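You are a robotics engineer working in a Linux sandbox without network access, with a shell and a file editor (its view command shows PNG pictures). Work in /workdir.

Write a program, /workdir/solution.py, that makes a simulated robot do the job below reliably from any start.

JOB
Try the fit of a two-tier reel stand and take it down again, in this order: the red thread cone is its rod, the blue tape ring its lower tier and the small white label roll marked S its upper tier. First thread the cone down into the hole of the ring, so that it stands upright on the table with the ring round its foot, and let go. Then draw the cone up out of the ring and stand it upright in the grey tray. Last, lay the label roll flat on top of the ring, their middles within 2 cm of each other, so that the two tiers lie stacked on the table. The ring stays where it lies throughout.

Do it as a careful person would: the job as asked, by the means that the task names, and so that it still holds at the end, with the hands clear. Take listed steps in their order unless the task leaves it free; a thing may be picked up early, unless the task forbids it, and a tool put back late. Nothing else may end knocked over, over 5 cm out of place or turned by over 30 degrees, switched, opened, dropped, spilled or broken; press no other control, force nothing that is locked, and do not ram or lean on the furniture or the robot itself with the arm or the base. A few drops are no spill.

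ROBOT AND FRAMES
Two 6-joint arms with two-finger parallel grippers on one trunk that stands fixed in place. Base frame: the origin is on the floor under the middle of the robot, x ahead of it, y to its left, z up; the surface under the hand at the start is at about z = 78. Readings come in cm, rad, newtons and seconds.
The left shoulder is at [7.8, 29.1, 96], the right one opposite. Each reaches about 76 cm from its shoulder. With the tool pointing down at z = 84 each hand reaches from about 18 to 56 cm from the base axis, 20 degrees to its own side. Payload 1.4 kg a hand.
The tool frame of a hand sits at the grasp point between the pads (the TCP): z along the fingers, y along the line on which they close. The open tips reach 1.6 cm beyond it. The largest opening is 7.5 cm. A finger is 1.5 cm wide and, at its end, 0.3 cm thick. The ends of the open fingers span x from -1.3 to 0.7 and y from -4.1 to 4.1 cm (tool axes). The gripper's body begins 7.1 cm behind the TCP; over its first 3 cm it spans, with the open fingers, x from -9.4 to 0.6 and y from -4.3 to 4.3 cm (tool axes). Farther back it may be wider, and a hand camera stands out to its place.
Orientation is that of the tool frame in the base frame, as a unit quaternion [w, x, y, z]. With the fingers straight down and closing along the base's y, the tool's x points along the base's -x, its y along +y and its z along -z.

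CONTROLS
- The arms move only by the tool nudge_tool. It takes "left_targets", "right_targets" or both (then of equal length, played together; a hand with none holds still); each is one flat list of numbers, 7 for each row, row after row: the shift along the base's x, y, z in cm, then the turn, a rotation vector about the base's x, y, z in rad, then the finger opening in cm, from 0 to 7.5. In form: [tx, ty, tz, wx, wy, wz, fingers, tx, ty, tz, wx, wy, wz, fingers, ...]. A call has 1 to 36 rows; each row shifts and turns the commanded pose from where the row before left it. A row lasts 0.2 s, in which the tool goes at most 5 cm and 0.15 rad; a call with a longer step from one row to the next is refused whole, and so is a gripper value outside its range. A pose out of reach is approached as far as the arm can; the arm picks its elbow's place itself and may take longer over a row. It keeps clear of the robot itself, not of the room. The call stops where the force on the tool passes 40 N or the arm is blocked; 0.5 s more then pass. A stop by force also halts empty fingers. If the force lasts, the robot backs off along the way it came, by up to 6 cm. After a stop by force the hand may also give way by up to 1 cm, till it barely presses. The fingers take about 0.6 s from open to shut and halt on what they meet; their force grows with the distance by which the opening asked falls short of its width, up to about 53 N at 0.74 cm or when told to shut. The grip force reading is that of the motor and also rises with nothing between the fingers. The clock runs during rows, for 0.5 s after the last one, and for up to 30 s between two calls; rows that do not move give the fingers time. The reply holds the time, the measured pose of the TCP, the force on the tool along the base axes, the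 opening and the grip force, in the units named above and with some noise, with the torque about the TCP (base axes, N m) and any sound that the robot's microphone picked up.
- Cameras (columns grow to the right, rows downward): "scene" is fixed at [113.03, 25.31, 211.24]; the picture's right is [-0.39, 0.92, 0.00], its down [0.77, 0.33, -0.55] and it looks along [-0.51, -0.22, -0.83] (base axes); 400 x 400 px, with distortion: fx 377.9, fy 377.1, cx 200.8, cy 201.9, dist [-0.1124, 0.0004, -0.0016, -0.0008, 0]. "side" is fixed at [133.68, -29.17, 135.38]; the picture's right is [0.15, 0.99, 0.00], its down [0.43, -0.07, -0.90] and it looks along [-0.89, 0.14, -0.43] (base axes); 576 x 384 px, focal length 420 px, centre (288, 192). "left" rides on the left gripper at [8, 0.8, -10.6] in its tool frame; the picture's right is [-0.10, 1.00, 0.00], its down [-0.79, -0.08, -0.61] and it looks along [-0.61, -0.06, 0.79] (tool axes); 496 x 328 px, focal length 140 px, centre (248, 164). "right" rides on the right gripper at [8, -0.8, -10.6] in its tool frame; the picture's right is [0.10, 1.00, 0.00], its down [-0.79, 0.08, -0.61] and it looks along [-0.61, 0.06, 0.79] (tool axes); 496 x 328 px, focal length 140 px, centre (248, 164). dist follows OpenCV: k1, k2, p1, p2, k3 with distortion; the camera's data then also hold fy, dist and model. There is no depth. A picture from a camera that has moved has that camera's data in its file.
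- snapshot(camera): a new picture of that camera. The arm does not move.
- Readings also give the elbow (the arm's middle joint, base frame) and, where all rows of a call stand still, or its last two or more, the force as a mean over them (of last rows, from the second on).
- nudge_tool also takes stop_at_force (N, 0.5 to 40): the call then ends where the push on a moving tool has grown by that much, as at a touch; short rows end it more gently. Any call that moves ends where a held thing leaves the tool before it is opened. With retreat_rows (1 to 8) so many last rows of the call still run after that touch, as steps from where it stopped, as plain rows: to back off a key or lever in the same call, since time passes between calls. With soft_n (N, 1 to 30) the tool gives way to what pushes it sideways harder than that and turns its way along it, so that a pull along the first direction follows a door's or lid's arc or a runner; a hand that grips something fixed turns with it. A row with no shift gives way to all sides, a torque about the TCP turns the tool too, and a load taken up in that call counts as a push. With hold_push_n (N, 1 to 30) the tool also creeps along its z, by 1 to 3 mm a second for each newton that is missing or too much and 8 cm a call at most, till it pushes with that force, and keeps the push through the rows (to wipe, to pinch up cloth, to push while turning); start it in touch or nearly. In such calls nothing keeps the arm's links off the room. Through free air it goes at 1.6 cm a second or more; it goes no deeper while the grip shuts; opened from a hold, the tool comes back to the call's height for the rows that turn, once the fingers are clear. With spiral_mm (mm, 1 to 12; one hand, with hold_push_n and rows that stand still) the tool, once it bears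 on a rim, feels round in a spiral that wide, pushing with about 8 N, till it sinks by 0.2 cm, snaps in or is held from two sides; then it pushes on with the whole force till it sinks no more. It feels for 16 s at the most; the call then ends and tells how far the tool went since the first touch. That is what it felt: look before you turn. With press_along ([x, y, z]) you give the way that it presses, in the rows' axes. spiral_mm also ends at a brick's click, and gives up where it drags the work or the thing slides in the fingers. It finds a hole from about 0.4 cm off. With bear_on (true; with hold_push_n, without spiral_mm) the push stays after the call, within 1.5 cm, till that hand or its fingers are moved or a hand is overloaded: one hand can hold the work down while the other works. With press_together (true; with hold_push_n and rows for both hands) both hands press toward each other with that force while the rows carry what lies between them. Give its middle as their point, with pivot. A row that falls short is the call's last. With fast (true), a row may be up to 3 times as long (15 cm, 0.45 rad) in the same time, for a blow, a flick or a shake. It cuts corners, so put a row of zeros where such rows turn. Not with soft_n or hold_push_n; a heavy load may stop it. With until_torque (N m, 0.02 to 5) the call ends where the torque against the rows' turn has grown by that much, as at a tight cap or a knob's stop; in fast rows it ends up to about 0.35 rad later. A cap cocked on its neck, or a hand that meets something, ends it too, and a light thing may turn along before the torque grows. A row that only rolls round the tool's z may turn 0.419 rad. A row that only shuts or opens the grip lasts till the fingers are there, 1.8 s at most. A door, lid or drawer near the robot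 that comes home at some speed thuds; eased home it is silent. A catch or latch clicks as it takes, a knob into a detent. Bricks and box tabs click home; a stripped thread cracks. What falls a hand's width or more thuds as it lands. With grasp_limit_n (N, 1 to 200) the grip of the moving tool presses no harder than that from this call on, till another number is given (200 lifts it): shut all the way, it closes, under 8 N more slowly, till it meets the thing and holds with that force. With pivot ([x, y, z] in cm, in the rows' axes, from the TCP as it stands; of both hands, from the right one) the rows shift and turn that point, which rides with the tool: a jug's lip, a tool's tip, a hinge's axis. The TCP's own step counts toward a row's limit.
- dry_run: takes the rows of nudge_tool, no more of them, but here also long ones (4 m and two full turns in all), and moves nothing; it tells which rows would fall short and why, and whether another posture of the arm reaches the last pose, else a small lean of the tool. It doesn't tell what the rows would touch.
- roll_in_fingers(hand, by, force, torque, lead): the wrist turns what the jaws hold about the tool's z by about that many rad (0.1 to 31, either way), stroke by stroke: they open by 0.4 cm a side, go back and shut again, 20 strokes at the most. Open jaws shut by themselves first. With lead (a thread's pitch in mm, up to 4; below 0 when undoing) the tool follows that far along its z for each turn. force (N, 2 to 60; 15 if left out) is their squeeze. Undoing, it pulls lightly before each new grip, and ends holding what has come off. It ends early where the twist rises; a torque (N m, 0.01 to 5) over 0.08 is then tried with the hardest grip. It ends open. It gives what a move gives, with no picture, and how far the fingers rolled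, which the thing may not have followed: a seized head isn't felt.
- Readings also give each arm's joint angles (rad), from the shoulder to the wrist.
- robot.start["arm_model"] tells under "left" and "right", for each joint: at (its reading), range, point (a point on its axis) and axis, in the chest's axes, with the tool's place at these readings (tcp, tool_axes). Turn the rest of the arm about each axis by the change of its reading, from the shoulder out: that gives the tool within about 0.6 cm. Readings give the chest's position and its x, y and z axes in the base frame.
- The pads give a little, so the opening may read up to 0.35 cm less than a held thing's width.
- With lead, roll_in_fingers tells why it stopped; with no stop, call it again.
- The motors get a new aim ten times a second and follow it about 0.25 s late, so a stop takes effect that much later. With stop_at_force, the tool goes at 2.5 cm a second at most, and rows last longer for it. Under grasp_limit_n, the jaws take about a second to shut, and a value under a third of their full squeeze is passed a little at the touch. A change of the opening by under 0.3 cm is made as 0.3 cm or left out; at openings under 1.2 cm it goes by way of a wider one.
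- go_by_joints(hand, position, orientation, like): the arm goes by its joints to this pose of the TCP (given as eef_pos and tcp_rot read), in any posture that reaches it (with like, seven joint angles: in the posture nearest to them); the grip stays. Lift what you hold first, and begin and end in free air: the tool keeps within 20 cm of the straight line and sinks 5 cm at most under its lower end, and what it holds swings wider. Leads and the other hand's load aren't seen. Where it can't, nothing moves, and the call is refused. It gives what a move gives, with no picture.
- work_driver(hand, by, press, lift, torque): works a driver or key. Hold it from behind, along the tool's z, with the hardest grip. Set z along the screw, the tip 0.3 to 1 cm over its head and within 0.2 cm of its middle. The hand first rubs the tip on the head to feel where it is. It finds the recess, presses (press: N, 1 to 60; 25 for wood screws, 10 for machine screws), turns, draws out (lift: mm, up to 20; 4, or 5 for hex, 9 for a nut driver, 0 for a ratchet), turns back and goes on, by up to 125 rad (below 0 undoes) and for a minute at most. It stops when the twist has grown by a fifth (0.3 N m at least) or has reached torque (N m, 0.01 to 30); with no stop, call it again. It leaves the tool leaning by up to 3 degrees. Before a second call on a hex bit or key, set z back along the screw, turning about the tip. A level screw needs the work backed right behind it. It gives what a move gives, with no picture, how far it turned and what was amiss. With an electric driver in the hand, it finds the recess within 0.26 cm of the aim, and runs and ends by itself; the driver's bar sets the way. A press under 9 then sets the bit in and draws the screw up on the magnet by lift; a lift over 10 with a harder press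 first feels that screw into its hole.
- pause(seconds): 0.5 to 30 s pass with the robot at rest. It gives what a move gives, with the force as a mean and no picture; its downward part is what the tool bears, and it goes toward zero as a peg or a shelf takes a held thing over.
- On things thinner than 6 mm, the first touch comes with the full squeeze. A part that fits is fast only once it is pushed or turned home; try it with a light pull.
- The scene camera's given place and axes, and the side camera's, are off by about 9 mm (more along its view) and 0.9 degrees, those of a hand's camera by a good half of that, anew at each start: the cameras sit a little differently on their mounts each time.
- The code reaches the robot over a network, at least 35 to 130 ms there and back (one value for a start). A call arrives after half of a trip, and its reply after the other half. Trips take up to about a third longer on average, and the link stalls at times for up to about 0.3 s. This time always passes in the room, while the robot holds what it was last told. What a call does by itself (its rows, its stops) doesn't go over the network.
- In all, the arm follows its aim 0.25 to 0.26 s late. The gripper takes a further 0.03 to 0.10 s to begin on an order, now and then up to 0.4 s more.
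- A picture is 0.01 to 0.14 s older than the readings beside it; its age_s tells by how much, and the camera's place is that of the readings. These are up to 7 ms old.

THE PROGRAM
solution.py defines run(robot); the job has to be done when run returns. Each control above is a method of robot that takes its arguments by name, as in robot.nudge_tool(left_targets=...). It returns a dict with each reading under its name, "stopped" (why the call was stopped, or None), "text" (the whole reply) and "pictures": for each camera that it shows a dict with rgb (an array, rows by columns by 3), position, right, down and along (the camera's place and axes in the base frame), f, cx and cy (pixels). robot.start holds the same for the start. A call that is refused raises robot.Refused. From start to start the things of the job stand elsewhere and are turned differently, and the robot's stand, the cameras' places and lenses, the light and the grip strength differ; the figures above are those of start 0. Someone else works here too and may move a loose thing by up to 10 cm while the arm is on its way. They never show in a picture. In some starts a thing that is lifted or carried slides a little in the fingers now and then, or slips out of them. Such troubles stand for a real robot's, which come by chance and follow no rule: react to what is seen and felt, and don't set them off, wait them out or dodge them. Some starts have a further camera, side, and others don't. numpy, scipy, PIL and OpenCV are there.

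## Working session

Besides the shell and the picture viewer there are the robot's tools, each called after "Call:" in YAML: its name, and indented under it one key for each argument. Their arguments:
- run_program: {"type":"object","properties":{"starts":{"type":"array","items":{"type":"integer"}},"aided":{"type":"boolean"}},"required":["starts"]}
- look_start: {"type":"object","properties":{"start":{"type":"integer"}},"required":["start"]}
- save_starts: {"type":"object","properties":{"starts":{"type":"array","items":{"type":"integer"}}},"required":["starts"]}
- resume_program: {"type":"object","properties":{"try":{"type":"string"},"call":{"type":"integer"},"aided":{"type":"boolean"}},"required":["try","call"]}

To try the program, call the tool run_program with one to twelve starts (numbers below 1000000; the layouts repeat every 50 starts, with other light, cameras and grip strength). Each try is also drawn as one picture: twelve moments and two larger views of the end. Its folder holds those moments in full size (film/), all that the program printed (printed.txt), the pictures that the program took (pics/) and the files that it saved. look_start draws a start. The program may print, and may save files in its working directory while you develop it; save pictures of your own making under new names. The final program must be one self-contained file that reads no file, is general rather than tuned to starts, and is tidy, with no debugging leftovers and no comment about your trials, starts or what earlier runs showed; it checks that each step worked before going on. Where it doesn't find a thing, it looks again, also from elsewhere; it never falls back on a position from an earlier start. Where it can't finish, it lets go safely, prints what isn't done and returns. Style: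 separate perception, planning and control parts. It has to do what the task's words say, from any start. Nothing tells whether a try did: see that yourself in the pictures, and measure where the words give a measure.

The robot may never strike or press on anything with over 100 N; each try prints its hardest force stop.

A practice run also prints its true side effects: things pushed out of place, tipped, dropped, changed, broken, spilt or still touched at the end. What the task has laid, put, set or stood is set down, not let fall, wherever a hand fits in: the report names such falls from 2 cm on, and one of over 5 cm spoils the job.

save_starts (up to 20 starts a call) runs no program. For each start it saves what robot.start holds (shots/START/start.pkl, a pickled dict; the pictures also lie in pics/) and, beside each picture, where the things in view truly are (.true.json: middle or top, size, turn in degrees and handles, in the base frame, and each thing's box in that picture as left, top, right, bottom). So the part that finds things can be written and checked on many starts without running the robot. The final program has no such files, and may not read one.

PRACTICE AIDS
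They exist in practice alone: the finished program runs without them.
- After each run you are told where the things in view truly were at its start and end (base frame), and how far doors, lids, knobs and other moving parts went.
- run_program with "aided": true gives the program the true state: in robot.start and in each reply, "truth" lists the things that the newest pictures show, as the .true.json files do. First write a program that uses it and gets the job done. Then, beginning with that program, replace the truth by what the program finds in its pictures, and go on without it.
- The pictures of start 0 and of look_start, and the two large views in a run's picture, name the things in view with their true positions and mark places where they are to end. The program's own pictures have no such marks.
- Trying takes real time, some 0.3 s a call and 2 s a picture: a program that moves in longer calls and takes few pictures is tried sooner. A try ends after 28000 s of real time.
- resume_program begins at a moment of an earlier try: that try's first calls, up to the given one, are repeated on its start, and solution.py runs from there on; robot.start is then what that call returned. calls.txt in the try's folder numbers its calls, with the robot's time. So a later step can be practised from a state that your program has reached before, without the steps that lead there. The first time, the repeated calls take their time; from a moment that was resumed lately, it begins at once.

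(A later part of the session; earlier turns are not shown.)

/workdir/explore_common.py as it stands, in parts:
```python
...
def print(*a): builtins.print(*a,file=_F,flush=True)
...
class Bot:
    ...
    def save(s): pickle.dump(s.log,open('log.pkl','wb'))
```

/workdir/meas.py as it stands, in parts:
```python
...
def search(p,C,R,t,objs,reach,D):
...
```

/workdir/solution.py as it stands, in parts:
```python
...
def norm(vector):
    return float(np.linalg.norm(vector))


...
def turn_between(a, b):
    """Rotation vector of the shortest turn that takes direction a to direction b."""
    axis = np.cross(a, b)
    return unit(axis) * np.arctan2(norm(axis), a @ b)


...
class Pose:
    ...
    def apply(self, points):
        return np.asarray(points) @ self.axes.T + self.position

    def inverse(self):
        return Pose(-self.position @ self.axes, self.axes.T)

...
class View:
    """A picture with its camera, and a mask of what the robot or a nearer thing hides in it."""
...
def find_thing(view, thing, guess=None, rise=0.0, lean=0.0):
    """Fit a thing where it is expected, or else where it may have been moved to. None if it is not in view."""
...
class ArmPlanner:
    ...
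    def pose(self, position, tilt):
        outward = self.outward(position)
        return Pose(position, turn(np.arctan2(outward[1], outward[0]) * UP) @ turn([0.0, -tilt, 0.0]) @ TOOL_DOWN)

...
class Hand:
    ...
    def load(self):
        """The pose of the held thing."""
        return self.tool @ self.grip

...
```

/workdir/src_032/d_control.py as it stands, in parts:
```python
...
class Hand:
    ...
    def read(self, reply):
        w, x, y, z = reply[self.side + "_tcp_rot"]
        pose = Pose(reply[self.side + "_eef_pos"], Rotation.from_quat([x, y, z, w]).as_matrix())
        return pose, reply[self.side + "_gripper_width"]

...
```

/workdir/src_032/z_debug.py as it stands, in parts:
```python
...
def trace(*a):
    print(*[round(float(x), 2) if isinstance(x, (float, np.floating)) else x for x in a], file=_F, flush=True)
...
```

```bash
cd /workdir && sed -n 880,1320p solution.py
```

```text
def carry_height(thing, start, end, poses):
    """The lowest height of a carried thing's foot that clears all that stands along its way."""
    way = start + np.linspace(0, 1, 40)[:, None] * (end - start)
    return CLEARANCE + max([TABLE_Z] + [pose.position[2] + other.height for other, pose in poses.items()
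                                        if other is not thing and gaps(other, pose, way).min() < thing.radius + 3.5])


def eased_shares(distance, angle, step):
    """Shares of a move for its rows, with a gentle start and end."""
    for count in range(1, 200):
        weights = np.minimum(np.minimum(np.arange(count) + 1, count - np.arange(count)), 3)
        shares = weights / weights.sum()
        if shares.max() * distance <= step and shares.max() * angle <= 0.1:
            break
    return shares


# ----------------------------------------------------------------------------------------------- control

FREE_STEP, CARRY_STEP, FINE_STEP = 3.5, 1.8, 0.6  # cm in a row
GUARD_FORCE = 28.0
MOST_ROWS = 36
JOINT_SLACK = 4.5  # how far the command may run ahead before the hand begins to follow
TOUCH_STALL = 1.3  # and how far once it has followed, before that counts as a touch
FIRST_LEG, LONGEST_LEG = 1.5, 6.0
TOPPLED = 0.7      # rad of lean, beyond which the cone is stood up before it is picked
SQUEEZE = {CONE: 30.0, ROLL: 45.0}
SWING_SQUEEZE = 5.2
LOWERING = {       # the height that a load passes only when it is in line, and how closely
    (CONE, RING): (RING_HEIGHT + 0.5, 0.17), (CONE, TRAY): (3.0, 1.0), (ROLL, RING): (0.7, 0.3)}
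OFF_MIDDLE = {CONE: 2.0, ROLL: 1.4}  # how far from the ring's middle a thing may be seen to stand
ATTEMPTS = 16


class Hand:
    """One arm with its gripper and camera. Its poses are true ones, not those that the motors read."""

    def __init__(self, robot, side):
        self.robot, self.side = robot, side
        self.reading, self.width = self.read(robot.start)
        self.eye = HandEye(robot.start["pictures"][side], self.reading)
        base = np.array(robot.start["arm_model"][side]["point"][0]) + robot.start["chest position"]
        self.plan = ArmPlanner(base, self.eye)
        self.opening = FULL_OPENING
        self.lead = np.zeros(6)  # of the command over the reading: the joints are soft and stick
        self.held = self.grip = None  # the thing in the fingers and its pose in the tool frame
        self.origin = None            # where that stood
        self.tilt = USUAL_TILT        # of the tool as it took the thing

    def read(self, reply):
        w, x, y, z = reply[self.side + "_tcp_rot"]
        pose = Pose(reply[self.side + "_eef_pos"], Rotation.from_quat([x, y, z, w]).as_matrix())
        return pose, reply[self.side + "_gripper_width"]

    @property
    def tool(self):
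        return self.eye.true_pose(self.reading)

    @property
    def load(self):
        """The pose of the held thing."""
        return self.tool @ self.grip

    def carrying(self, foot):
        return self.plan.carrying(self.grip, foot, self.tilt)

    def way_to(self, reading):
        return np.append(reading.position - self.reading.position, turn_vector(reading.axes @ self.reading.axes.T))

    def send(self, steps, **options):
        """Play these shifts and turns of the command."""
        rows = [float(value) for step in steps for value in (*step, self.opening)]
        try:
            reply = self.robot.nudge_tool(**{self.side + "_targets": rows}, **options)
        except self.robot.Refused as refusal:
            raise Setback(str(refusal))
        reading, self.width = self.read(reply)
        moved = self.way_to(reading)
        self.eye.drift(norm(moved[:3]), norm(moved[3:]))
        self.reading = reading
        limit = np.array([1.8] * 3 + [0.06] * 3)
        self.lead = np.zeros(6) if reply["stopped"] else np.clip(self.lead + np.sum(steps, 0) - moved, -limit, limit)
        if self.held and (self.width < 2.0 or reply[self.side + "_grasp_force"] < 2.0):
            thing, self.held = self.held, None
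            raise Setback(f"the {thing.name} has slipped out of the fingers")
        if reply["stopped"]:
            raise Setback(reply["stopped"])

    def move(self, goal, step=FINE_STEP):
        """Go straight to a pose. A short move counts on the joints' lag staying as it is."""
        way = self.way_to(self.eye.reading_for(goal))
        if norm(way[:3]) > 6.0 and not self.held:
            way -= self.lead
        steps = eased_shares(norm(way[:3]), norm(way[3:]), step)[:, None] * way
        options = {"stop_at_force": GUARD_FORCE} if step <= FINE_STEP else {}
        for first in range(0, len(steps), MOST_ROWS):
            self.send(steps[first:first + MOST_ROWS], **options)

    def guide(self, goal_now, back, stride, gate=0.0, tolerance=np.inf, touch_stall=TOUCH_STALL):
        """Feed the hand along a line to a goal in short moves, correcting sideways in each.

        goal_now gives the goal anew before each move, and back is the line's direction from it. The hand passes
        the gate, a distance before the goal, only when it is within the tolerance of the line. Where it meets
        something it eases off. Returns how far it has stayed short.
        """
        stall, most_stall = 0.0, JOINT_SLACK
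        for _ in range(30):
            goal = goal_now()
            offset = self.tool.position - goal.position
            to_go = offset @ back
            aside = norm(offset - to_go * back)
            if to_go < 0.15:
                return 0.0
            target = max(to_go - min(stride, max(0.6, 0.6 * abs(to_go - gate), gate - to_go + 0.6)), 0.0)
            if aside > tolerance and to_go > gate - 0.35:
                target = max(target, min(gate, to_go))
            before = self.tool.position
            self.move(goal.shifted(target * back))
            asked, made = to_go - target, (before - self.tool.position) @ back
            if asked > 0.1 and made > 0.6 * asked:
                stall, most_stall = 0.0, touch_stall
            else:
                stall += asked - made
            if stall > most_stall:
                self.move(self.tool.shifted(0.8 * stall * back))
                return to_go - made
        raise Setback("the hand does not come into line")

    def lift(self, height):
        """Go straight up, in short moves while the joints take up their slack."""
        goal = self.tool.shifted(height * UP)
        if self.guide(lambda: goal, -UP, 1.2, gate=height, touch_stall=JOINT_SLACK) > 1.0:
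            raise Setback("the hand does not rise")

    def descend(self, depth):
        """Go straight down, no farther than till something is touched."""
        goal = self.tool.shifted(-depth * UP)
        self.guide(lambda: goal, UP, 1.0)

    def rock(self, angle):
        """Pitch the tool to and fro."""
        step = np.append(np.zeros(3), angle / 3 * self.reading.axes[:, 1])
        for steps in ([step] * 3, [-step] * 6, [step] * 3):
            self.send(steps)

    def travel(self, goal):
        """Take the empty hand to a pose, over all that stands on the table."""
        if self.tool.position[2] < TRAVEL_Z - 3.0 and norm(level(goal.position - self.tool.position)) > 8.0:
            self.move(self.plan.lookout(self.tool.position, back=3.0), CARRY_STEP)
        self.move(goal, FREE_STEP)

    def set_fingers(self, opening, **options):
        self.opening = opening
        self.send(np.zeros((3, 6)), **options)

    def grasp(self, thing, pose, force, widths):
        self.set_fingers(0.0, grasp_limit_n=force)
        if not widths[0] < self.width < widths[1]:
            raise Setback(f"the grip missed the {thing.name}")
        self.held, self.grip, self.origin = thing, self.tool.inverse() @ pose, pose.position

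    def set_down(self):
        self.descend(self.held.lowest(self.load) - TABLE_Z)

    def picture(self):
        picture = self.robot.snapshot(camera=self.side)["pictures"][self.side]
        self.reading = self.eye.reading_of(picture)
        return picture

    def view(self):
        view = View(self.picture())
        view.camera = self.eye.camera(self.reading)
        return view.behind([self.tool.apply(part) for part in gripper_parts(self.width)])

    def calibrate(self):
        """Hold the fingers up against the wall to see how the camera sits."""
        for bearing, tilt in ((0.0, 70), (-0.2, 80), (0.2, 62)):
            if not self.eye.is_calibrated:
                self.travel(self.plan.polar(42.0, bearing, 104.0, np.radians(tilt)))
                self.eye.calibrate(self.picture(), self.width)
        if not self.eye.is_calibrated:
            raise Failure(f"the {self.side} camera does not show the fingers")

    def park(self):
        self.travel(self.plan.polar(27.0, np.sign(self.plan.base[1]) * 0.5, 103.0, np.radians(20)))


class Job:
    def __init__(self, robot):
        self.robot = robot
        self.left, self.right = Hand(robot, "left"), Hand(robot, "right")
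        self.table = Table()
        self.poses = self.table.poses
        self.fixed_cameras = [name for name in ("scene", "side") if name in robot.start["pictures"]]
        for thing in THINGS:
            self.table.survey([robot.start["pictures"][name] for name in self.fixed_cameras], thing)

    # Looking

    def fixed_pictures(self):
        return [self.robot.snapshot(camera=name)["pictures"][name] for name in self.fixed_cameras]

    def look(self, hand, *wanted):
        """Take a picture with a hand's camera. Returns the things seen, and whether each stands upright."""
        view = hand.view()
        if hand.held:
            self.poses[hand.held] = hand.load
        seen = self.table.observe(view, hand.eye, hand.reading, wanted, hand.held)
        if hand.held in seen:
            hand.grip = hand.tool.inverse() @ self.poses[hand.held]
        return seen

    def seek(self, hand, thing, *others):
        """Bring a thing into view of the empty hand, from elsewhere if need be. Returns what the hand then sees."""
        for bearing in (None, None, 0.0, -0.45, 0.45, -0.9, 0.9, None):
            if bearing is not None:
                hand.travel(hand.plan.polar(32.0, bearing, 104.0, np.radians(25)))
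            elif thing in self.poses:
                hand.travel(hand.plan.lookout(self.poses[thing].position))
            seen = self.look(hand, thing, *others)
            if thing in seen:
                return seen
            self.table.survey(self.fixed_pictures(), thing)
        raise Failure(f"the {thing.name} was not found")

    def watch(self, hand, thing):
        """The pose of a thing that the hand is closing in on."""
        before = self.poses[thing].position
        if thing not in self.look(hand, thing):
            raise Setback(f"the {thing.name} is out of sight")
        if norm(self.poses[thing].position - before) > 2.5:
            raise Setback(f"the {thing.name} has moved")
        return self.poses[thing]

    def is_placed(self, hand, thing, base, *wanted):
        """Whether a thing that was let go is seen to stand in or on the base."""
        for _ in range(2):
            place = self.poses[base].position
            self.poses[thing] = Pose(at_height(place, self.table.floor_under(thing, place)))
            stands = self.seek(hand, thing, *wanted)[thing]
            if base is TRAY:
                self.table.locate_tray(self.fixed_pictures())
            offset = self.poses[base].inverse().apply(self.poses[thing].position)[:2]
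            if stands and (np.all(np.abs(offset) < TRAY_HALF) if base is TRAY else norm(offset) < OFF_MIDDLE[thing]):
                return True
        return False

    # Picking up

    def pick(self, hand, thing, base):
        """Take a thing, with a tilt of the tool at which the hand also reaches the base."""
        z = TABLE_Z + 5.0 + (CONE_GRIP_HEIGHT if thing is CONE else ROLL_HEIGHT)
        hand.tilt = tilt = hand.plan.tilt_for([at_height(self.poses[end].position, z) for end in (thing, base)])
        outward = hand.plan.outward(self.poses[thing].position)
        if thing is CONE:
            opening, widths, grip_for = FULL_OPENING, (4.2, 6.4), hand.plan.cone_grip
            back, distance, gate, tolerance, short = unit(UP - outward), 9.0, 5.5, 0.45, 1.0
        else:
            opening, widths, grip_for = ROLL_GRIP_OPENING, (2.8, 4.6), hand.plan.roll_grip
            back = unit(turn(turn_between(UP, self.poses[thing].axis)) @ (UP - np.tan(tilt - WEDGE_ANGLE) * outward))
            distance, gate, tolerance, short = 6.5, finger_in_hole(tilt)[0] + 0.5, 0.2, 0.4
        hand.set_fingers(opening)
        hand.move(grip_for(self.poses[thing], tilt).shifted(distance * back), CARRY_STEP)
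        if hand.guide(lambda: grip_for(self.watch(hand, thing), tilt), back, 2.5, gate, tolerance) > short:
            raise Setback(f"the fingers do not get round the {thing.name}")
        hand.grasp(thing, self.poses[thing], SQUEEZE[thing], widths)
        self.look(hand)

    def stand_up(self, hand):
        """Take the toppled cone lightly near its top, tip it up onto its foot and let go."""
        hand.set_fingers(LYING_OPENING)
        for distance in (12.0, 10.0):  # seen end on from afar, its place is vague
            choice = hand.plan.lying_choice(self.poses)
            grip = hand.plan.lying_grip(self.poses[CONE], *choice)
            hand.move(grip.shifted(-distance * grip.axis), CARRY_STEP)
            if CONE not in self.look(hand, CONE) or self.poses[CONE].lean < TOPPLED:
                raise Setback("the toppled cone is out of sight")
        if hand.guide(lambda: hand.plan.lying_grip(self.watch(hand, CONE), *choice), -grip.axis, 2.5, 4.5, 0.3) > 1.3:
            raise Setback("the fingers do not get round the toppled cone")
        hand.grasp(CONE, self.poses[CONE], SWING_SQUEEZE, (3.8, 5.9))
        try:
            self.tip_up(hand)
        finally:
            self.let_go(hand, CONE)

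    def tip_up(self, hand):
        """Swing the held cone onto its foot. If it sticks in the fingers, lay it back where it was."""
        start = hand.tool
        for _ in range(3):
            floor = self.table.floor_under(CONE, hand.load.position)
            height = hand.load.inverse().apply(hand.tool.apply(PINCH))[2]
            for pose in hand.plan.righting_path(hand.load, hand.tool, floor):
                hand.move(pose)
            hand.grip = hand.tool.inverse() @ Pose(hand.tool.apply(PINCH) - height * UP)
            if CONE not in self.look(hand) or hand.load.lean > 0.8:
                hand.move(start)
                return
            if hand.load.lean < 0.2:
                break
        hand.set_down()

    # Setting down and letting go

    def carry(self, hand, place_now, *wanted):
        """Lift the load just clear of what stands along the way, and take it over a place in short legs."""
        z, leg = TABLE_Z, FIRST_LEG
        for _ in range(30):
            foot, place = hand.load.position, place_now()
            way = level(place - foot)
            if norm(way) < 1.0:
                return
            z = max(z, carry_height(hand.held, foot, place, self.poses))
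            if foot[2] < z - 0.8:
                hand.lift(z - foot[2])
                leg = FIRST_LEG
            else:
                hand.move(hand.carrying(at_height(foot + min(leg, norm(way)) * unit(way), z)))
                leg = min(2 * leg, LONGEST_LEG)
            self.look(hand, *wanted)
        raise Setback("the hand does not get to its place")

    def lower(self, hand, base, *wanted):
        """Lower the load into or onto the middle of the base."""
        gate, tolerance = LOWERING[hand.held, base]

        def goal_now():
            before = self.poses[base].position
            is_unseen = not set(wanted) <= set(self.look(hand, *wanted))
            place = self.poses[base].position
            floor = self.table.floor_under(hand.held, place)
            if norm(place - before) > 2.5 or (is_unseen and hand.load.position[2] > floor + gate + 0.3):
                raise Setback(f"the {base.name} is not where it was")
            return hand.carrying(at_height(place, floor))

        if hand.guide(goal_now, UP, 1.5, gate, tolerance) > 1.2:
            raise Setback(f"the {hand.held.name} does not come down")

    def let_go(self, hand, thing):
        """Open the fingers and draw them clear of a thing."""
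        hand.held = None
        if thing is ROLL:
            hand.set_fingers(ROLL_GRIP_OPENING)
            self.leave_core(hand)
        else:
            hand.set_fingers(FULL_OPENING)
            hand.move(hand.tool.shifted(-5.0 * hand.tool.axis))
        hand.move(hand.tool.shifted(4.0 * UP - 4.0 * hand.plan.outward(hand.tool.position)), CARRY_STEP)

    def leave_core(self, hand):
        """Draw the finger out of the roll. If it is wedged and lifts the roll, set that back and rock it loose."""
        for angle in (0.09, 0.12, 0.15, 0.15):
            hand.lift(1.2)
            fit = fit_held(hand.view(), ROLL, hand.plan.roll_on_finger(hand.tool, hand.tilt), hand.tool)
            height = hanging_height(fit.pose, hand.tool, self.table.floor_under(ROLL, fit.pose.position)) if fit else 0
            if height < 0.5:
                hand.lift(1.5)
                return
            hand.descend(height)
            hand.rock(angle)
        raise Setback("the label roll does not come off the finger")

    def recover(self, hand, thing, *wanted):
        """After a setback: take a firm hold of what is still held and lift it free, or get the fingers clear."""
        if hand.held:
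            hand.set_fingers(0.0, grasp_limit_n=SQUEEZE[thing])
            hand.lift(1.5)
            self.look(hand, *wanted)
        else:
            self.let_go(hand, thing)

    def put(self, hand, thing, base):
        """Take a thing and set it down in or on a base, till it is seen to stand there."""
        wanted = () if base is TRAY else (base,)  # a hand's camera sees too little of the tray from over it
        is_set_down = is_troubled = False
        for attempt in range(ATTEMPTS):
            try:
                if is_troubled:
                    self.recover(hand, thing, *wanted)
                    is_troubled = False
                if not hand.held:
                    if is_set_down and self.is_placed(hand, thing, base, *wanted):
                        return
                    is_set_down = False
                    hand.calibrate()
                    if base not in self.poses or (wanted and attempt == 0):
                        self.seek(hand, base)
                    self.seek(hand, thing, *wanted)
                    if thing is CONE and self.poses[CONE].lean > TOPPLED:
                        self.stand_up(hand)
                        continue
                    self.pick(hand, thing, base)
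                self.carry(hand, lambda: self.poses[base].position, *wanted)
                if base is TRAY:
                    self.table.locate_tray(self.fixed_pictures())
                    self.carry(hand, lambda: self.poses[base].position)
                self.lower(hand, base, *wanted)
                is_set_down = True
                self.let_go(hand, thing)
            except Setback as setback:
                is_troubled = True
        raise Failure(f"the {thing.name} could not be set down at the {base.name}")

    def withdraw(self, hand):
        """Set down what a hand still holds where it was taken from, and take the hand away."""
        thing = hand.held
        if thing:
            with suppress(Setback):
                self.carry(hand, lambda: hand.origin)
            with suppress(Setback):
                if hand.held:
                    hand.set_down()
            with suppress(Setback):
                self.let_go(hand, thing)
        with suppress(Setback):
            hand.park()


def run(robot):
    job = Job(robot)
    steps = [(job.left, CONE, RING, "thread the cone into the ring"),
             (job.left, CONE, TRAY, "stand the cone in the tray"),
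             (job.right, ROLL, RING, "lay the label roll on the ring")]
    working = job.right
    for index, (hand, thing, base, _) in enumerate(steps):
        if hand is not working:
            job.withdraw(working)
            working = hand
        try:
            job.put(hand, thing, base)
        except Failure as failure:
            print(f"Stopped, because {failure}. Not done:", "; ".join(step[-1] for step in steps[index:]))
            break
    job.withdraw(working)
```

```bash
cd /workdir && grep -n -B1 -A3 "except Setback as setback" src/d_control.py; grep -n "DBG" src/*.py | head -40; ls; ls tries 2>/dev/null | tail -5
```

```text
389-                self.let_go(hand, thing)
390:            except Setback as setback:
391-                trace("!! SETBACK", setback)  #DBG
392-                is_troubled = True
393-        raise Failure(f"the {thing.name} could not be set down at the {base.name}")
src/b_percept.py:429:    trace("survey", thing.name, fit and fit.pose.position, fit and fit.support)  #DBG
src/b_percept.py:495:        trace("mount", fit.pose.position, np.degrees(turn_vector(fit.pose.axes)), fit.support)  #DBG
src/b_percept.py:516:        trace("   level", miss * [1, 57.3, 57.3], "sd", np.sqrt(np.diag(noise)) * [1, 57.3, 57.3], "chi", surprise)  #DBG
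src/b_percept.py:552:        trace("tray at", self.poses[TRAY].position, len(exact), len(rough))  #DBG
src/b_percept.py:597:            trace("  saw", thing.name, fit.pose.position, "lean %.1f sup %.2f seen %.2f" % (np.degrees(fit.pose.lean), fit.support, fit.seen))  #DBG
src/d_control.py:66:        trace(" send", np.sum(steps, 0)[:3], "moved", moved[:3], "lead", self.lead[:3], "F", reply[self.side + "_wrist_force"], "w", self.width, reply[self.side + "_grasp_force"], reply["stopped"] or "", {k: v for k, v in reply.items() if "sound" in k or "heard" in k} or "", "t", reply["time_s"])  #DBG
src/d_control.py:96:            trace("guide to_go", to_go, "aside", aside, "stall", stall)  #DBG
src/d_control.py:111:                trace("touch at", to_go - made)  #DBG
src/d_control.py:197:        trace_look(self, hand, view, seen)  #DBG
src/d_control.py:231:            trace("placed?", stands, offset)  #DBG
src/d_control.py:242:        trace("== put", thing.name, base.name, "tilt", np.degrees(tilt))  #DBG
src/d_control.py:263:            trace("== stand up", *choice)  #DBG
src/d_control.py:345:            trace("hanging?", fit and fit.pose.position, fit and fit.support, height)  #DBG
src/d_control.py:391:                trace("!! SETBACK", setback)  #DBG
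G.pkl
__pycache__
audit.py
build.sh
c1.py
crop.py
crops.py
explore_common.py
frames.pkl
kin.py
lk.py
lst.py
m1.pkl
m1.py
m2.py
meas.py
mont.py
out.txt
ovc.py
pics
probe.sh
prof.py
prof2.py
prof3.py
replay.py
runs
sh.py
shots
solution.py
src
src_011
src_015
src_020
src_023
src_028
src_032
start0
summ.py
t1.py
t10.py
t11.py
t12.py
t13.py
t14.py
t15.py
t16.py
t17.py
t18.py
t2.py
t5.py
t6.py
t7.py
t8.py
t9.py
v
```

```bash
cd /workdir && python3 - <<'E'
p='src/d_control.py'
s=open(p).read()
s=s.replace('''                trace("!! SETBACK", setback)  #DBG
                is_troubled = True
''','''                trace("!! SETBACK", setback)  #DBG
                print(f"Trying again: {setback}.")
                is_troubled = True
''')
open(p,'w').write(s)
E
./build.sh final && python3 - <<'E'
import ast,collections,re
src=open('/workdir/solution.py').read()
t=ast.parse(src)
names=collections.Counter(re.findall(r'[A-Za-z_][A-Za-z_0-9]*',src))
defs=set()
for n in ast.walk(t):
    if isinstance(n,(ast.FunctionDef,ast.ClassDef)): defs.add(n.name)
    elif isinstance(n,ast.Name) and isinstance(n.ctx,ast.Store): defs.add(n.id)
    elif isinstance(n,ast.Attribute) and isinstance(n.ctx,ast.Store): defs.add(n.attr)
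    elif isinstance(n,ast.arg): defs.add(n.arg)
    elif isinstance(n,ast.alias): defs.add(n.asname or n.name)
print("once:",[d for d in defs if names[d]<2])
# unused locals per function
for f in ast.walk(t):
    if isinstance(f,ast.FunctionDef):
        st={n.id for n in ast.walk(f) if isinstance(n,ast.Name) and isinstance(n.ctx,ast.Store)}|{a.arg for a in f.args.args}
        ld={n.id for n in ast.walk(f) if isinstance(n,ast.Name) and isinstance(n.ctx,ast.Load)}
        u=st-ld-{'_','self'}
        if u: print(f.name,u)
print(max(map(len,src.splitlines())), bool(re.search(r'\n\n\n\n',src)), bool(re.search(r' +\n',src)))
E
cp solution.py final_033.py; cp -r src src_033
```

```text
once: ['_eye', '__matmul__']
120 False False
```

Call:
run_program:
  starts: [30,31,32,33,34,35,36,37,38,39]
  aided: false

```text
start 30: the program ran to its end; ended at 197 s after 202 calls; force stops 0; side effects: none; picture: runs/033_start30/film.png
truly, at the start (base frame, cm): thread cone middle [33.1, 3.9, 83.9], turned -65.0 degrees; olive table leaf top [41.5, -13.0, 78.0], turned -90.0 degrees; label tray top [47.7, 8.9, 78.4], turned -101.0 degrees; label roll middle [40.1, -28.9, 80.9], turned 7.0 degrees; masking tape middle [41.5, -11.2, 79.2], turned -90.0 degrees; sorting tray middle [47.7, 8.9, 80.0], turned -101.0 degrees; shirt back panel middle [69.0, -19.1, 78.3], its own corners [[59.4, 9.8, 78.3], [60.0, -47.5, 78.2], [63.8, -45.6, 78.4], [71.1, -3.0, 78.5]], 57% lying open
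truly, at the end (base frame, cm): thread cone middle [48.0, 10.5, 84.3], turned -47.0 degrees; olive table leaf top [41.5, -13.0, 78.0], turned -90.0 degrees; label tray top [47.7, 8.9, 78.4], turned -101.0 degrees; label roll middle [41.3, -10.8, 83.4], turned 27.0 degrees; masking tape middle [41.3, -11.0, 79.2], turned -90.0 degrees
Trying again: the label roll has moved.

start 31: the program ran to its end; ended at 213 s after 224 calls; force stops 0; side effects: none; picture: runs/033_start31/film.png
truly, at the start (base frame, cm): thread cone middle [41.5, 15.7, 83.9], turned -22.0 degrees; olive table leaf top [46.5, -8.0, 78.0], turned -90.0 degrees; label tray top [55.9, 33.9, 78.4], turned 57.0 degrees; label roll middle [49.9, -30.4, 80.9], turned 117.0 degrees; masking tape middle [56.1, 0.5, 79.2], turned -90.0 degrees; sorting tray middle [55.9, 33.9, 80.0], turned 57.0 degrees
truly, at the end (base frame, cm): thread cone middle [56.2, 33.0, 84.3], turned 11.0 degrees; olive table leaf top [46.5, -8.0, 78.0], turned -90.0 degrees; label tray top [55.9, 33.9, 78.4], turned 57.0 degrees; label roll middle [55.6, 0.7, 83.4], turned 158.0 degrees; masking tape middle [55.8, 0.8, 79.2], turned -90.0 degrees; sorting tray middle [55.9, 33.9, 80.0], turned 57.0 degrees
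Trying again: the thread cone has moved.

start 32: the program ran to its end; ended at 231 s after 218 calls; force stops 0; side effects: none; picture: runs/033_start32/film.png
truly, at the start (base frame, cm): thread cone middle [47.5, 19.2, 83.9], turned -73.0 degrees; olive table leaf top [51.5, -8.0, 78.0], turned -90.0 degrees; label tray top [57.2, 33.7, 78.4], turned 3.0 degrees; label roll middle [61.6, -32.3, 80.9], turned 54.0 degrees; masking tape middle [49.7, -2.7, 79.2], turned -90.0 degrees; sorting tray middle [57.2, 33.7, 80.0], turned 3.0 degrees
truly, at the end (base frame, cm): thread cone middle [57.3, 33.9, 84.3], turned -40.0 degrees; olive table leaf top [51.5, -8.0, 78.0], turned -90.0 degrees; label tray top [57.2, 33.7, 78.4], turned 3.0 degrees; label roll middle [50.0, -2.8, 83.4], turned 90.0 degrees; masking tape middle [49.5, -2.5, 79.2], turned -90.0 degrees; sorting tray middle [57.2, 33.7, 80.0], turned 3.0 degrees
truly, parts that move: iron heat dial turns from 0 (shut) to 240 (open) degrees: 180 at the start, 180 to 180 on the way, 180 at the end
Trying again: the thread cone has moved.

start 33: the program ran to its end; ended at 217 s after 218 calls; force stops 0; side effects: none; picture: runs/033_start33/film.png
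truly, at the start (base frame, cm): thread cone middle [41.5, 2.9, 83.9], turned 129.0 degrees; olive table leaf top [51.5, -13.0, 78.0], turned -90.0 degrees; label tray top [46.9, 22.2, 78.4], turned -101.0 degrees; label roll middle [58.7, -37.4, 80.9], turned -62.0 degrees; masking tape middle [46.0, -13.9, 79.2], turned -90.0 degrees; sorting tray middle [46.9, 22.2, 80.0], turned -101.0 degrees
truly, at the end (base frame, cm): thread cone middle [46.8, 21.6, 84.3], turned 156.0 degrees; olive table leaf top [51.5, -13.0, 78.0], turned -90.0 degrees; label tray top [46.9, 22.2, 78.4], turned -101.0 degrees; label roll middle [46.2, -14.1, 83.4], turned -32.0 degrees; masking tape middle [45.7, -13.6, 79.2], turned -90.0 degrees; sorting tray middle [46.9, 22.2, 80.0], turned -101.0 degrees

start 34: the program ran to its end; ended at 210 s after 195 calls; force stops 0; side effects: none; picture: runs/033_start34/film.png
truly, at the start (base frame, cm): thread cone middle [52.1, 11.7, 83.9], turned 153.0 degrees; olive table leaf top [46.5, -8.0, 78.0], turned -90.0 degrees; label tray top [56.5, 35.0, 78.4], turned -78.0 degrees; label roll middle [54.5, -25.2, 80.9], turned 105.0 degrees; masking tape middle [56.5, -4.5, 79.2], turned -90.0 degrees; sorting tray middle [56.5, 35.0, 80.0], turned -78.0 degrees
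truly, at the end (base frame, cm): thread cone middle [55.9, 34.7, 84.3], turned 180.0 degrees; olive table leaf top [46.5, -8.0, 78.0], turned -90.0 degrees; label tray top [56.5, 35.0, 78.4], turned -78.0 degrees; label roll middle [56.7, -4.4, 83.4], turned 128.0 degrees; masking tape middle [56.0, -4.1, 79.2], turned -90.0 degrees; sorting tray middle [56.5, 35.0, 80.0], turned -78.0 degrees

start 35: the program ran to its end; ended at 285 s after 270 calls; force stops 0; side effects: none; picture: runs/033_start35/film.png
truly, at the start (base frame, cm): thread cone middle [39.7, -0.7, 83.9], turned 160.0 degrees; olive table leaf top [46.5, -8.0, 78.0], turned -90.0 degrees; label tray top [46.8, 21.8, 78.4], turned 0.0 degrees; label roll middle [56.8, -31.8, 80.9], turned 74.0 degrees; masking tape middle [56.7, -5.6, 79.2], turned -90.0 degrees; sorting tray middle [46.8, 21.8, 80.0], turned 0.0 degrees
truly, at the end (base frame, cm): thread cone middle [47.0, 21.9, 84.3], turned 178.0 degrees; olive table leaf top [46.5, -8.0, 78.0], turned -90.0 degrees; label tray top [46.8, 21.8, 78.4], turned 0.0 degrees; label roll middle [56.9, -5.4, 83.4], turned 102.0 degrees; masking tape middle [56.6, -5.5, 79.2], turned -90.0 degrees; sorting tray middle [46.8, 21.8, 80.0], turned 0.0 degrees
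truly, parts that move: iron heat dial turns from 0 (shut) to 240 (open) degrees: 180 at the start, 180 to 180 on the way, 180 at the end
Trying again: the thread cone has moved.
Trying again: the thread cone has slipped out of the fingers.
Trying again: the thread cone has slipped out of the fingers.

start 36: the program ran to its end; ended at 233 s after 226 calls; force stops 0; side effects: none; picture: runs/033_start36/film.png
truly, at the start (base frame, cm): thread cone middle [37.4, 22.1, 83.9], turned 41.0 degrees; olive table leaf top [46.5, -8.0, 78.0], turned -90.0 degrees; label tray top [55.7, 34.6, 78.4], turned -115.0 degrees; label roll middle [48.0, -33.6, 80.9], turned 96.0 degrees; masking tape middle [41.9, -6.0, 79.2], turned -90.0 degrees; sorting tray middle [55.7, 34.6, 80.0], turned -115.0 degrees
truly, at the end (base frame, cm): thread cone middle [57.8, 36.3, 84.3], turned 59.0 degrees; olive table leaf top [46.5, -8.0, 78.0], turned -90.0 degrees; label tray top [55.7, 34.6, 78.4], turned -115.0 degrees; label roll middle [41.9, -5.8, 83.4], turned 145.0 degrees; masking tape middle [41.9, -6.0, 79.2], turned -90.0 degrees; sorting tray middle [55.7, 34.6, 80.0], turned -115.0 degrees
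truly, parts that move: iron heat dial turns from 0 (shut) to 240 (open) degrees: 180 at the start, 180 to 180 on the way, 180 at the end
Trying again: stopped in row 4 (left hand): the held thing left the tool; the commanded pose is now the measured one.
Trying again: the label roll has moved.

start 37: the program ran to its end; ended at 207 s after 217 calls; force stops 0; side effects: none; picture: runs/033_start37/film.png
truly, at the start (base frame, cm): thread cone middle [44.1, 11.0, 83.9], turned -60.0 degrees; olive table leaf top [51.5, -13.0, 78.0], turned -90.0 degrees; label tray top [60.0, 17.0, 78.4], turned -90.0 degrees; label roll middle [61.0, -31.6, 80.9], turned 61.0 degrees; masking tape middle [49.8, -9.9, 79.2], turned -90.0 degrees
truly, at the end (base frame, cm): thread cone middle [60.3, 17.1, 84.3], turned -46.0 degrees; olive table leaf top [51.5, -13.0, 78.0], turned -90.0 degrees; label tray top [60.0, 17.0, 78.4], turned -90.0 degrees; label roll middle [50.1, -10.3, 83.4], turned 88.0 degrees; masking tape middle [49.7, -9.8, 79.2], turned -90.0 degrees
Trying again: the thread cone does not come down.

start 38: the program ran to its end; ended at 202 s after 202 calls; force stops 0; side effects: none; picture: runs/033_start38/film.png
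truly, at the start (base frame, cm): thread cone middle [31.8, 8.9, 83.9], turned 121.0 degrees; olive table leaf top [41.5, -13.0, 78.0], turned -90.0 degrees; label tray top [44.1, 26.3, 78.4], turned 105.0 degrees; label roll middle [46.8, -30.0, 80.9], turned 77.0 degrees; masking tape middle [51.8, -4.8, 79.2], turned -90.0 degrees; sorting tray middle [44.1, 26.3, 80.0], turned 105.0 degrees; shirt back panel middle [69.0, -19.1, 78.3], its own corners [[59.4, 9.8, 78.3], [60.0, -47.5, 78.2], [63.8, -45.6, 78.4], [71.1, -3.0, 78.5]], 57% lying open
truly, at the end (base frame, cm): thread cone middle [43.7, 27.2, 84.3], turned 156.0 degrees; olive table leaf top [41.5, -13.0, 78.0], turned -90.0 degrees; label tray top [44.1, 26.3, 78.4], turned 105.0 degrees; label roll middle [51.8, -4.6, 83.4], turned 105.0 degrees; masking tape middle [51.8, -4.8, 79.2], turned -90.0 degrees; sorting tray middle [44.1, 26.3, 80.0], turned 105.0 degrees

start 39: the program ran to its end; ended at 229 s after 221 calls; force stops 0; side effects: none; picture: runs/033_start39/film.png
truly, at the start (base frame, cm): thread cone middle [44.8, 17.8, 83.9], turned -122.0 degrees; olive table leaf top [41.5, -3.0, 78.0], turned -90.0 degrees; label tray top [51.4, 36.3, 78.4], turned 49.0 degrees; label roll middle [46.8, -32.7, 80.9], turned 91.0 degrees; masking tape middle [40.4, 1.2, 79.2], turned -90.0 degrees; sorting tray middle [51.4, 36.3, 80.0], turned 49.0 degrees
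truly, at the end (base frame, cm): thread cone middle [50.8, 36.9, 84.3], turned -88.0 degrees; olive table leaf top [41.5, -3.0, 78.0], turned -90.0 degrees; label tray top [51.4, 36.3, 78.4], turned 49.0 degrees; label roll middle [41.0, 0.9, 83.4], turned 136.0 degrees; masking tape middle [40.4, 1.2, 79.2], turned -90.0 degrees; sorting tray middle [51.4, 36.3, 80.0], turned 49.0 degrees
Trying again: the thread cone has slipped out of the fingers.
```

View /workdir/runs/033_start35/film.png

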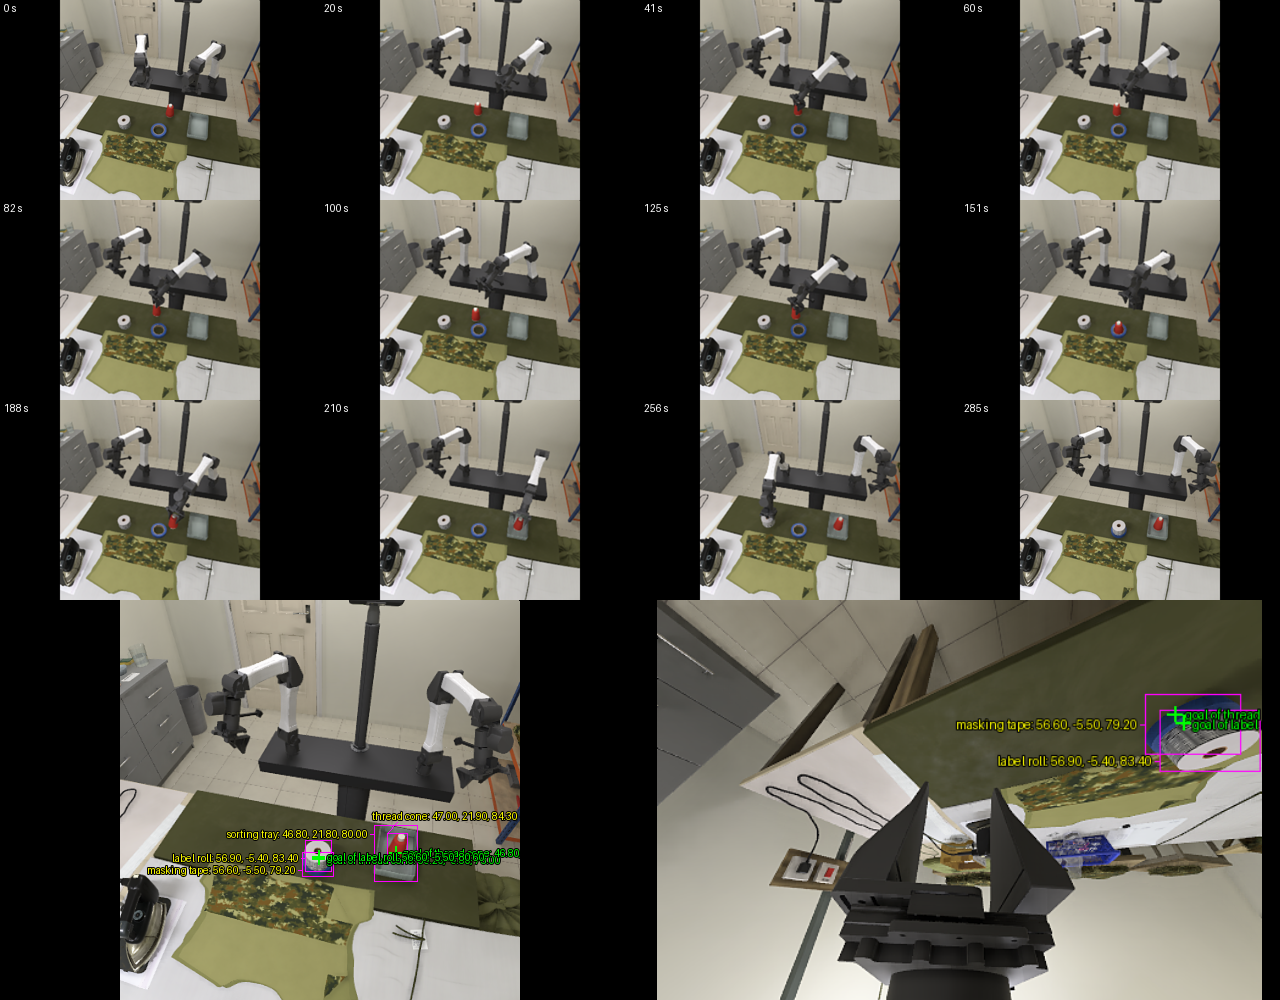

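```bash
cd /workdir/runs/033_start35 && ls; ls pics | wc -l; ls pics | head; head -30 calls.txt; cat printed.txt
```

```text
calls.txt
film
film.png
pics
printed.txt
solution.py
216
000_left.json
000_left.png
000_right.json
000_right.png
000_scene.json
000_scene.png
000_side.json
000_side.png
004_left.json
004_left.png
1 3.1 s nudge_tool
2 6.7 s nudge_tool
3 6.8 s snapshot
4 9.8 s nudge_tool
5 10.0 s snapshot
6 12.1 s nudge_tool
7 12.2 s snapshot
8 13.5 s nudge_tool
9 15.3 s nudge_tool
10 15.4 s snapshot
11 16.7 s nudge_tool
12 19.6 s nudge_tool
13 21.4 s nudge_tool
14 23.2 s nudge_tool
15 23.4 s snapshot
16 24.6 s nudge_tool
17 26.6 s nudge_tool
18 26.8 s snapshot
19 28.8 s nudge_tool
20 29.0 s snapshot
21 30.5 s nudge_tool
22 30.6 s snapshot
23 31.6 s nudge_tool
24 31.8 s snapshot
25 32.8 s nudge_tool
26 32.9 s snapshot
27 34.0 s nudge_tool
28 34.1 s snapshot
29 36.0 s nudge_tool
30 36.0 s snapshot
Trying again: the thread cone has moved.
Trying again: the thread cone has slipped out of the fingers.
Trying again: the thread cone has slipped out of the fingers.
```

```bash
cd /workdir && cat runs/033_start35/pics/004_left.json; ls runs/033_start35/pics | tr '\n' ' ' | cut -c1-1500; echo; ls runs/033_start35/film
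```

```text
{"position": [35.34, 30.58, 100.33], "right": [0.0345, 0.9956, 0.0874], "down": [-0.3118, -0.0724, 0.9474], "along": [0.9495, -0.0599, 0.3079], "f": 140.5, "cx": 248.0, "cy": 164.0, "age_s": 0.033}000_left.json 000_left.png 000_right.json 000_right.png 000_scene.json 000_scene.png 000_side.json 000_side.png 004_left.json 004_left.png 006_left.json 006_left.png 009_left.json 009_left.png 012_left.json 012_left.png 018_left.json 018_left.png 022_left.json 022_left.png 024_left.json 024_left.png 027_left.json 027_left.png 029_left.json 029_left.png 031_left.json 031_left.png 033_left.json 033_left.png 036_left.json 036_left.png 038_left.json 038_left.png 040_left.json 040_left.png 055_left.json 055_left.png 059_left.json 059_left.png 061_left.json 061_left.png 063_left.json 063_left.png 065_left.json 065_left.png 068_left.json 068_left.png 070_left.json 070_left.png 072_left.json 072_left.png 075_left.json 075_left.png 077_left.json 077_left.png 087_left.json 087_left.png 094_left.json 094_left.png 096_left.json 096_left.png 104_left.json 104_left.png 107_left.json 107_left.png 110_left.json 110_left.png 112_left.json 112_left.png 114_left.json 114_left.png 116_left.json 116_left.png 119_left.json 119_left.png 121_left.json 121_left.png 123_left.json 123_left.png 125_left.json 125_left.png 135_left.json 135_left.png 137_left.json 137_left.png 139_left.json 139_left.png 142_left.json 142_left.png 144_left.json 144_left.png 145_left.json 145_left.png 147_left.json 147_left.png 149_left.json 149_left.png 151_left.json 151_left.png 153_left.json 153_left.png 156_left.json 156_left.png 158_left.json 158_left.png 164_left.json 164_left.png 166_left.json 166_left.png 169_left.js

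00_0s.png
01_20s.png
02_41s.png
03_60s.png
04_82s.png
05_100s.png
06_125s.png
07_151s.png
08_188s.png
09_210s.png
10_256s.png
11_285s.png
```

```bash
cd /workdir && cat > inring.py <<'E'
"""montage of the left-camera picture in which the released cone stands in the ring"""
import sys,glob,json,re,numpy as np,cv2
from PIL import Image
import solution as S
run=sys.argv[1]
tiles=[]
for d in sorted(glob.glob(f'runs/{run}_start*'),key=lambda s:int(s.split('start')[-1])):
    best=None
    for j in sorted(glob.glob(d+'/pics/*_left.json'))[2:]:
        p=json.load(open(j))
        if p['position'][2]<102.5: continue
        p['rgb']=np.array(Image.open(j[:-4]+'png').convert('RGB'))
        v=S.View(p)
        r=S.find_thing(v,S.RING,None,1.5,0.1); c=S.find_thing(v,S.CONE,None,1.5,0.1)
        if r and c:
            o=r.pose.inverse().apply(c.pose.position)
            if np.hypot(*o[:2])<2 and abs(o[2])<1.5:
                best=(j,p,v,r,o,np.degrees(S.norm(S.turn_between(r.pose.axis,c.pose.axis))));break
    if not best: print(d,'NONE'); continue
    j,p,v,r,o,l=best
    print(j,np.round(o,2),'lean %.1f'%l)
    im=cv2.resize(p['rgb'][20:250,130:366],None,fx=1.35,fy=1.35,interpolation=cv2.INTER_CUBIC)
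    cv2.putText(im,d.split('_')[-1],(4,16),0,0.55,(255,255,0),2)
    tiles.append(im)
while len(tiles)%5: tiles.append(tiles[0]*0)
Image.fromarray(np.vstack([np.hstack(tiles[i:i+5]) for i in range(0,len(tiles),5)])).save('v/inring.png')
E
python3 inring.py 033
```

```text
runs/033_start30/pics/070_left.json [ 0.53 -0.6   0.12] lean 6.6
runs/033_start31/pics/074_left.json [ 1.01 -0.58 -0.1 ] lean 7.3
runs/033_start32/pics/084_left.json [ 0.74 -0.65  0.01] lean 6.7
runs/033_start33/pics/068_left.json [ 0.65 -0.97  0.03] lean 8.0
runs/033_start34/pics/064_left.json [ 1.11 -0.89 -0.27] lean 7.6
runs/033_start35/pics/164_left.json [ 0.99 -0.68 -0.37] lean 4.5
runs/033_start36/pics/070_left.json [ 0.72 -0.75 -0.08] lean 5.3
runs/033_start37/pics/065_left.json [ 0.77 -0.95 -0.12] lean 5.9
runs/033_start38/pics/075_left.json [ 0.74 -0.83 -0.11] lean 5.3
runs/033_start39/pics/105_left.json [ 0.99 -0.95 -0.36] lean 4.7
```

View /workdir/v/inring.png

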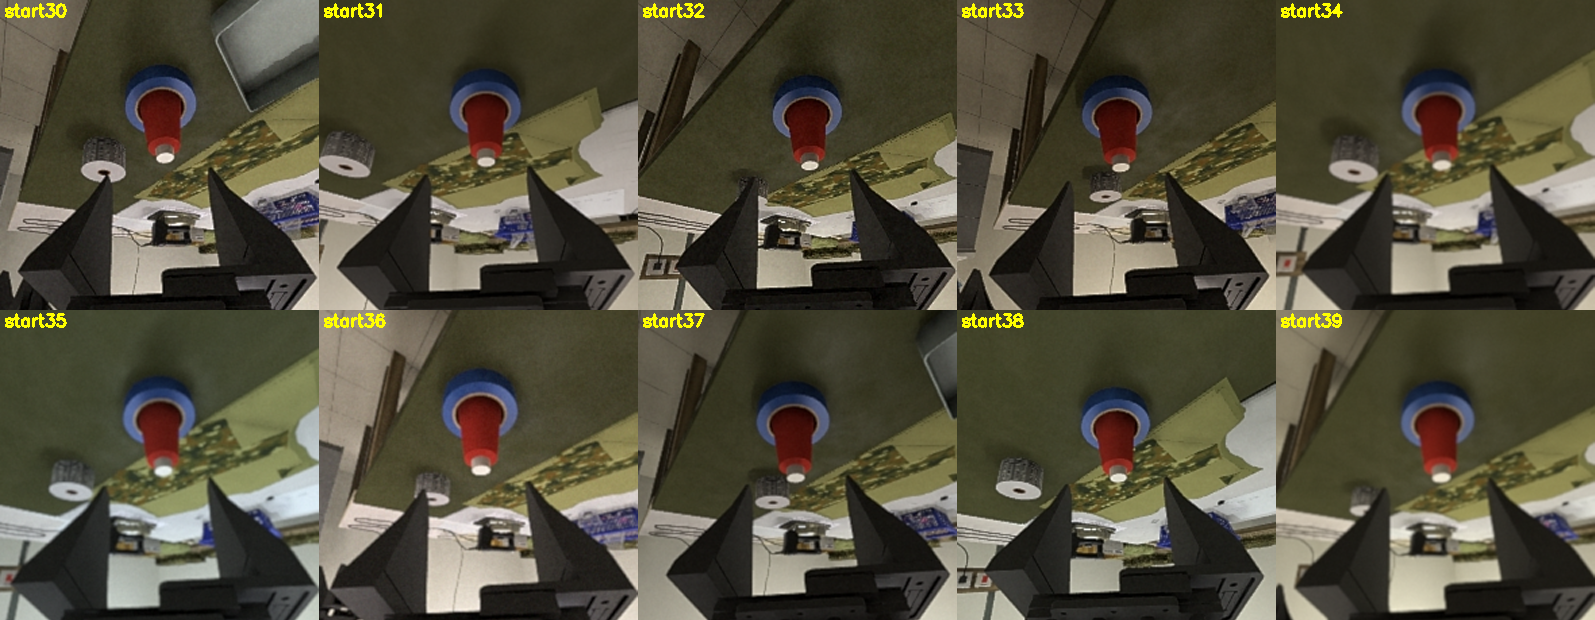

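```bash
cd /workdir && cat > sheet.py <<'E'
import sys,glob,json,numpy as np,cv2
from PIL import Image
d,side,a,b=sys.argv[1],sys.argv[2],int(sys.argv[3]),int(sys.argv[4])
tiles=[]
for j in sorted(glob.glob(f'runs/{d}/pics/*_{side}.json')):
    n=int(j.split('/')[-1][:3])
    if not a<=n<=b: continue
    p=json.load(open(j)); im=np.array(Image.open(j[:-4]+'png').convert('RGB'))[40:260,148:348].copy()
    cv2.putText(im,f"{n} z{p['position'][2]:.1f}",(3,14),0,0.45,(255,255,0),1)
    cv2.putText(im,f"{p['position'][0]:.1f},{p['position'][1]:.1f}",(3,28),0,0.45,(255,255,0),1)
    tiles.append(im)
while len(tiles)%8: tiles.append(tiles[0]*0)
Image.fromarray(np.vstack([np.hstack(tiles[i:i+8]) for i in range(0,len(tiles),8)])).save(sys.argv[5])
E
python3 sheet.py 033_start35 left 31 166 v/s35.png; python3 sheet.py 033_start36 left 64 165 v/s36.png; python3 sheet.py 033_start39 left 20 110 v/s39.png
```

```text
(no output)
```

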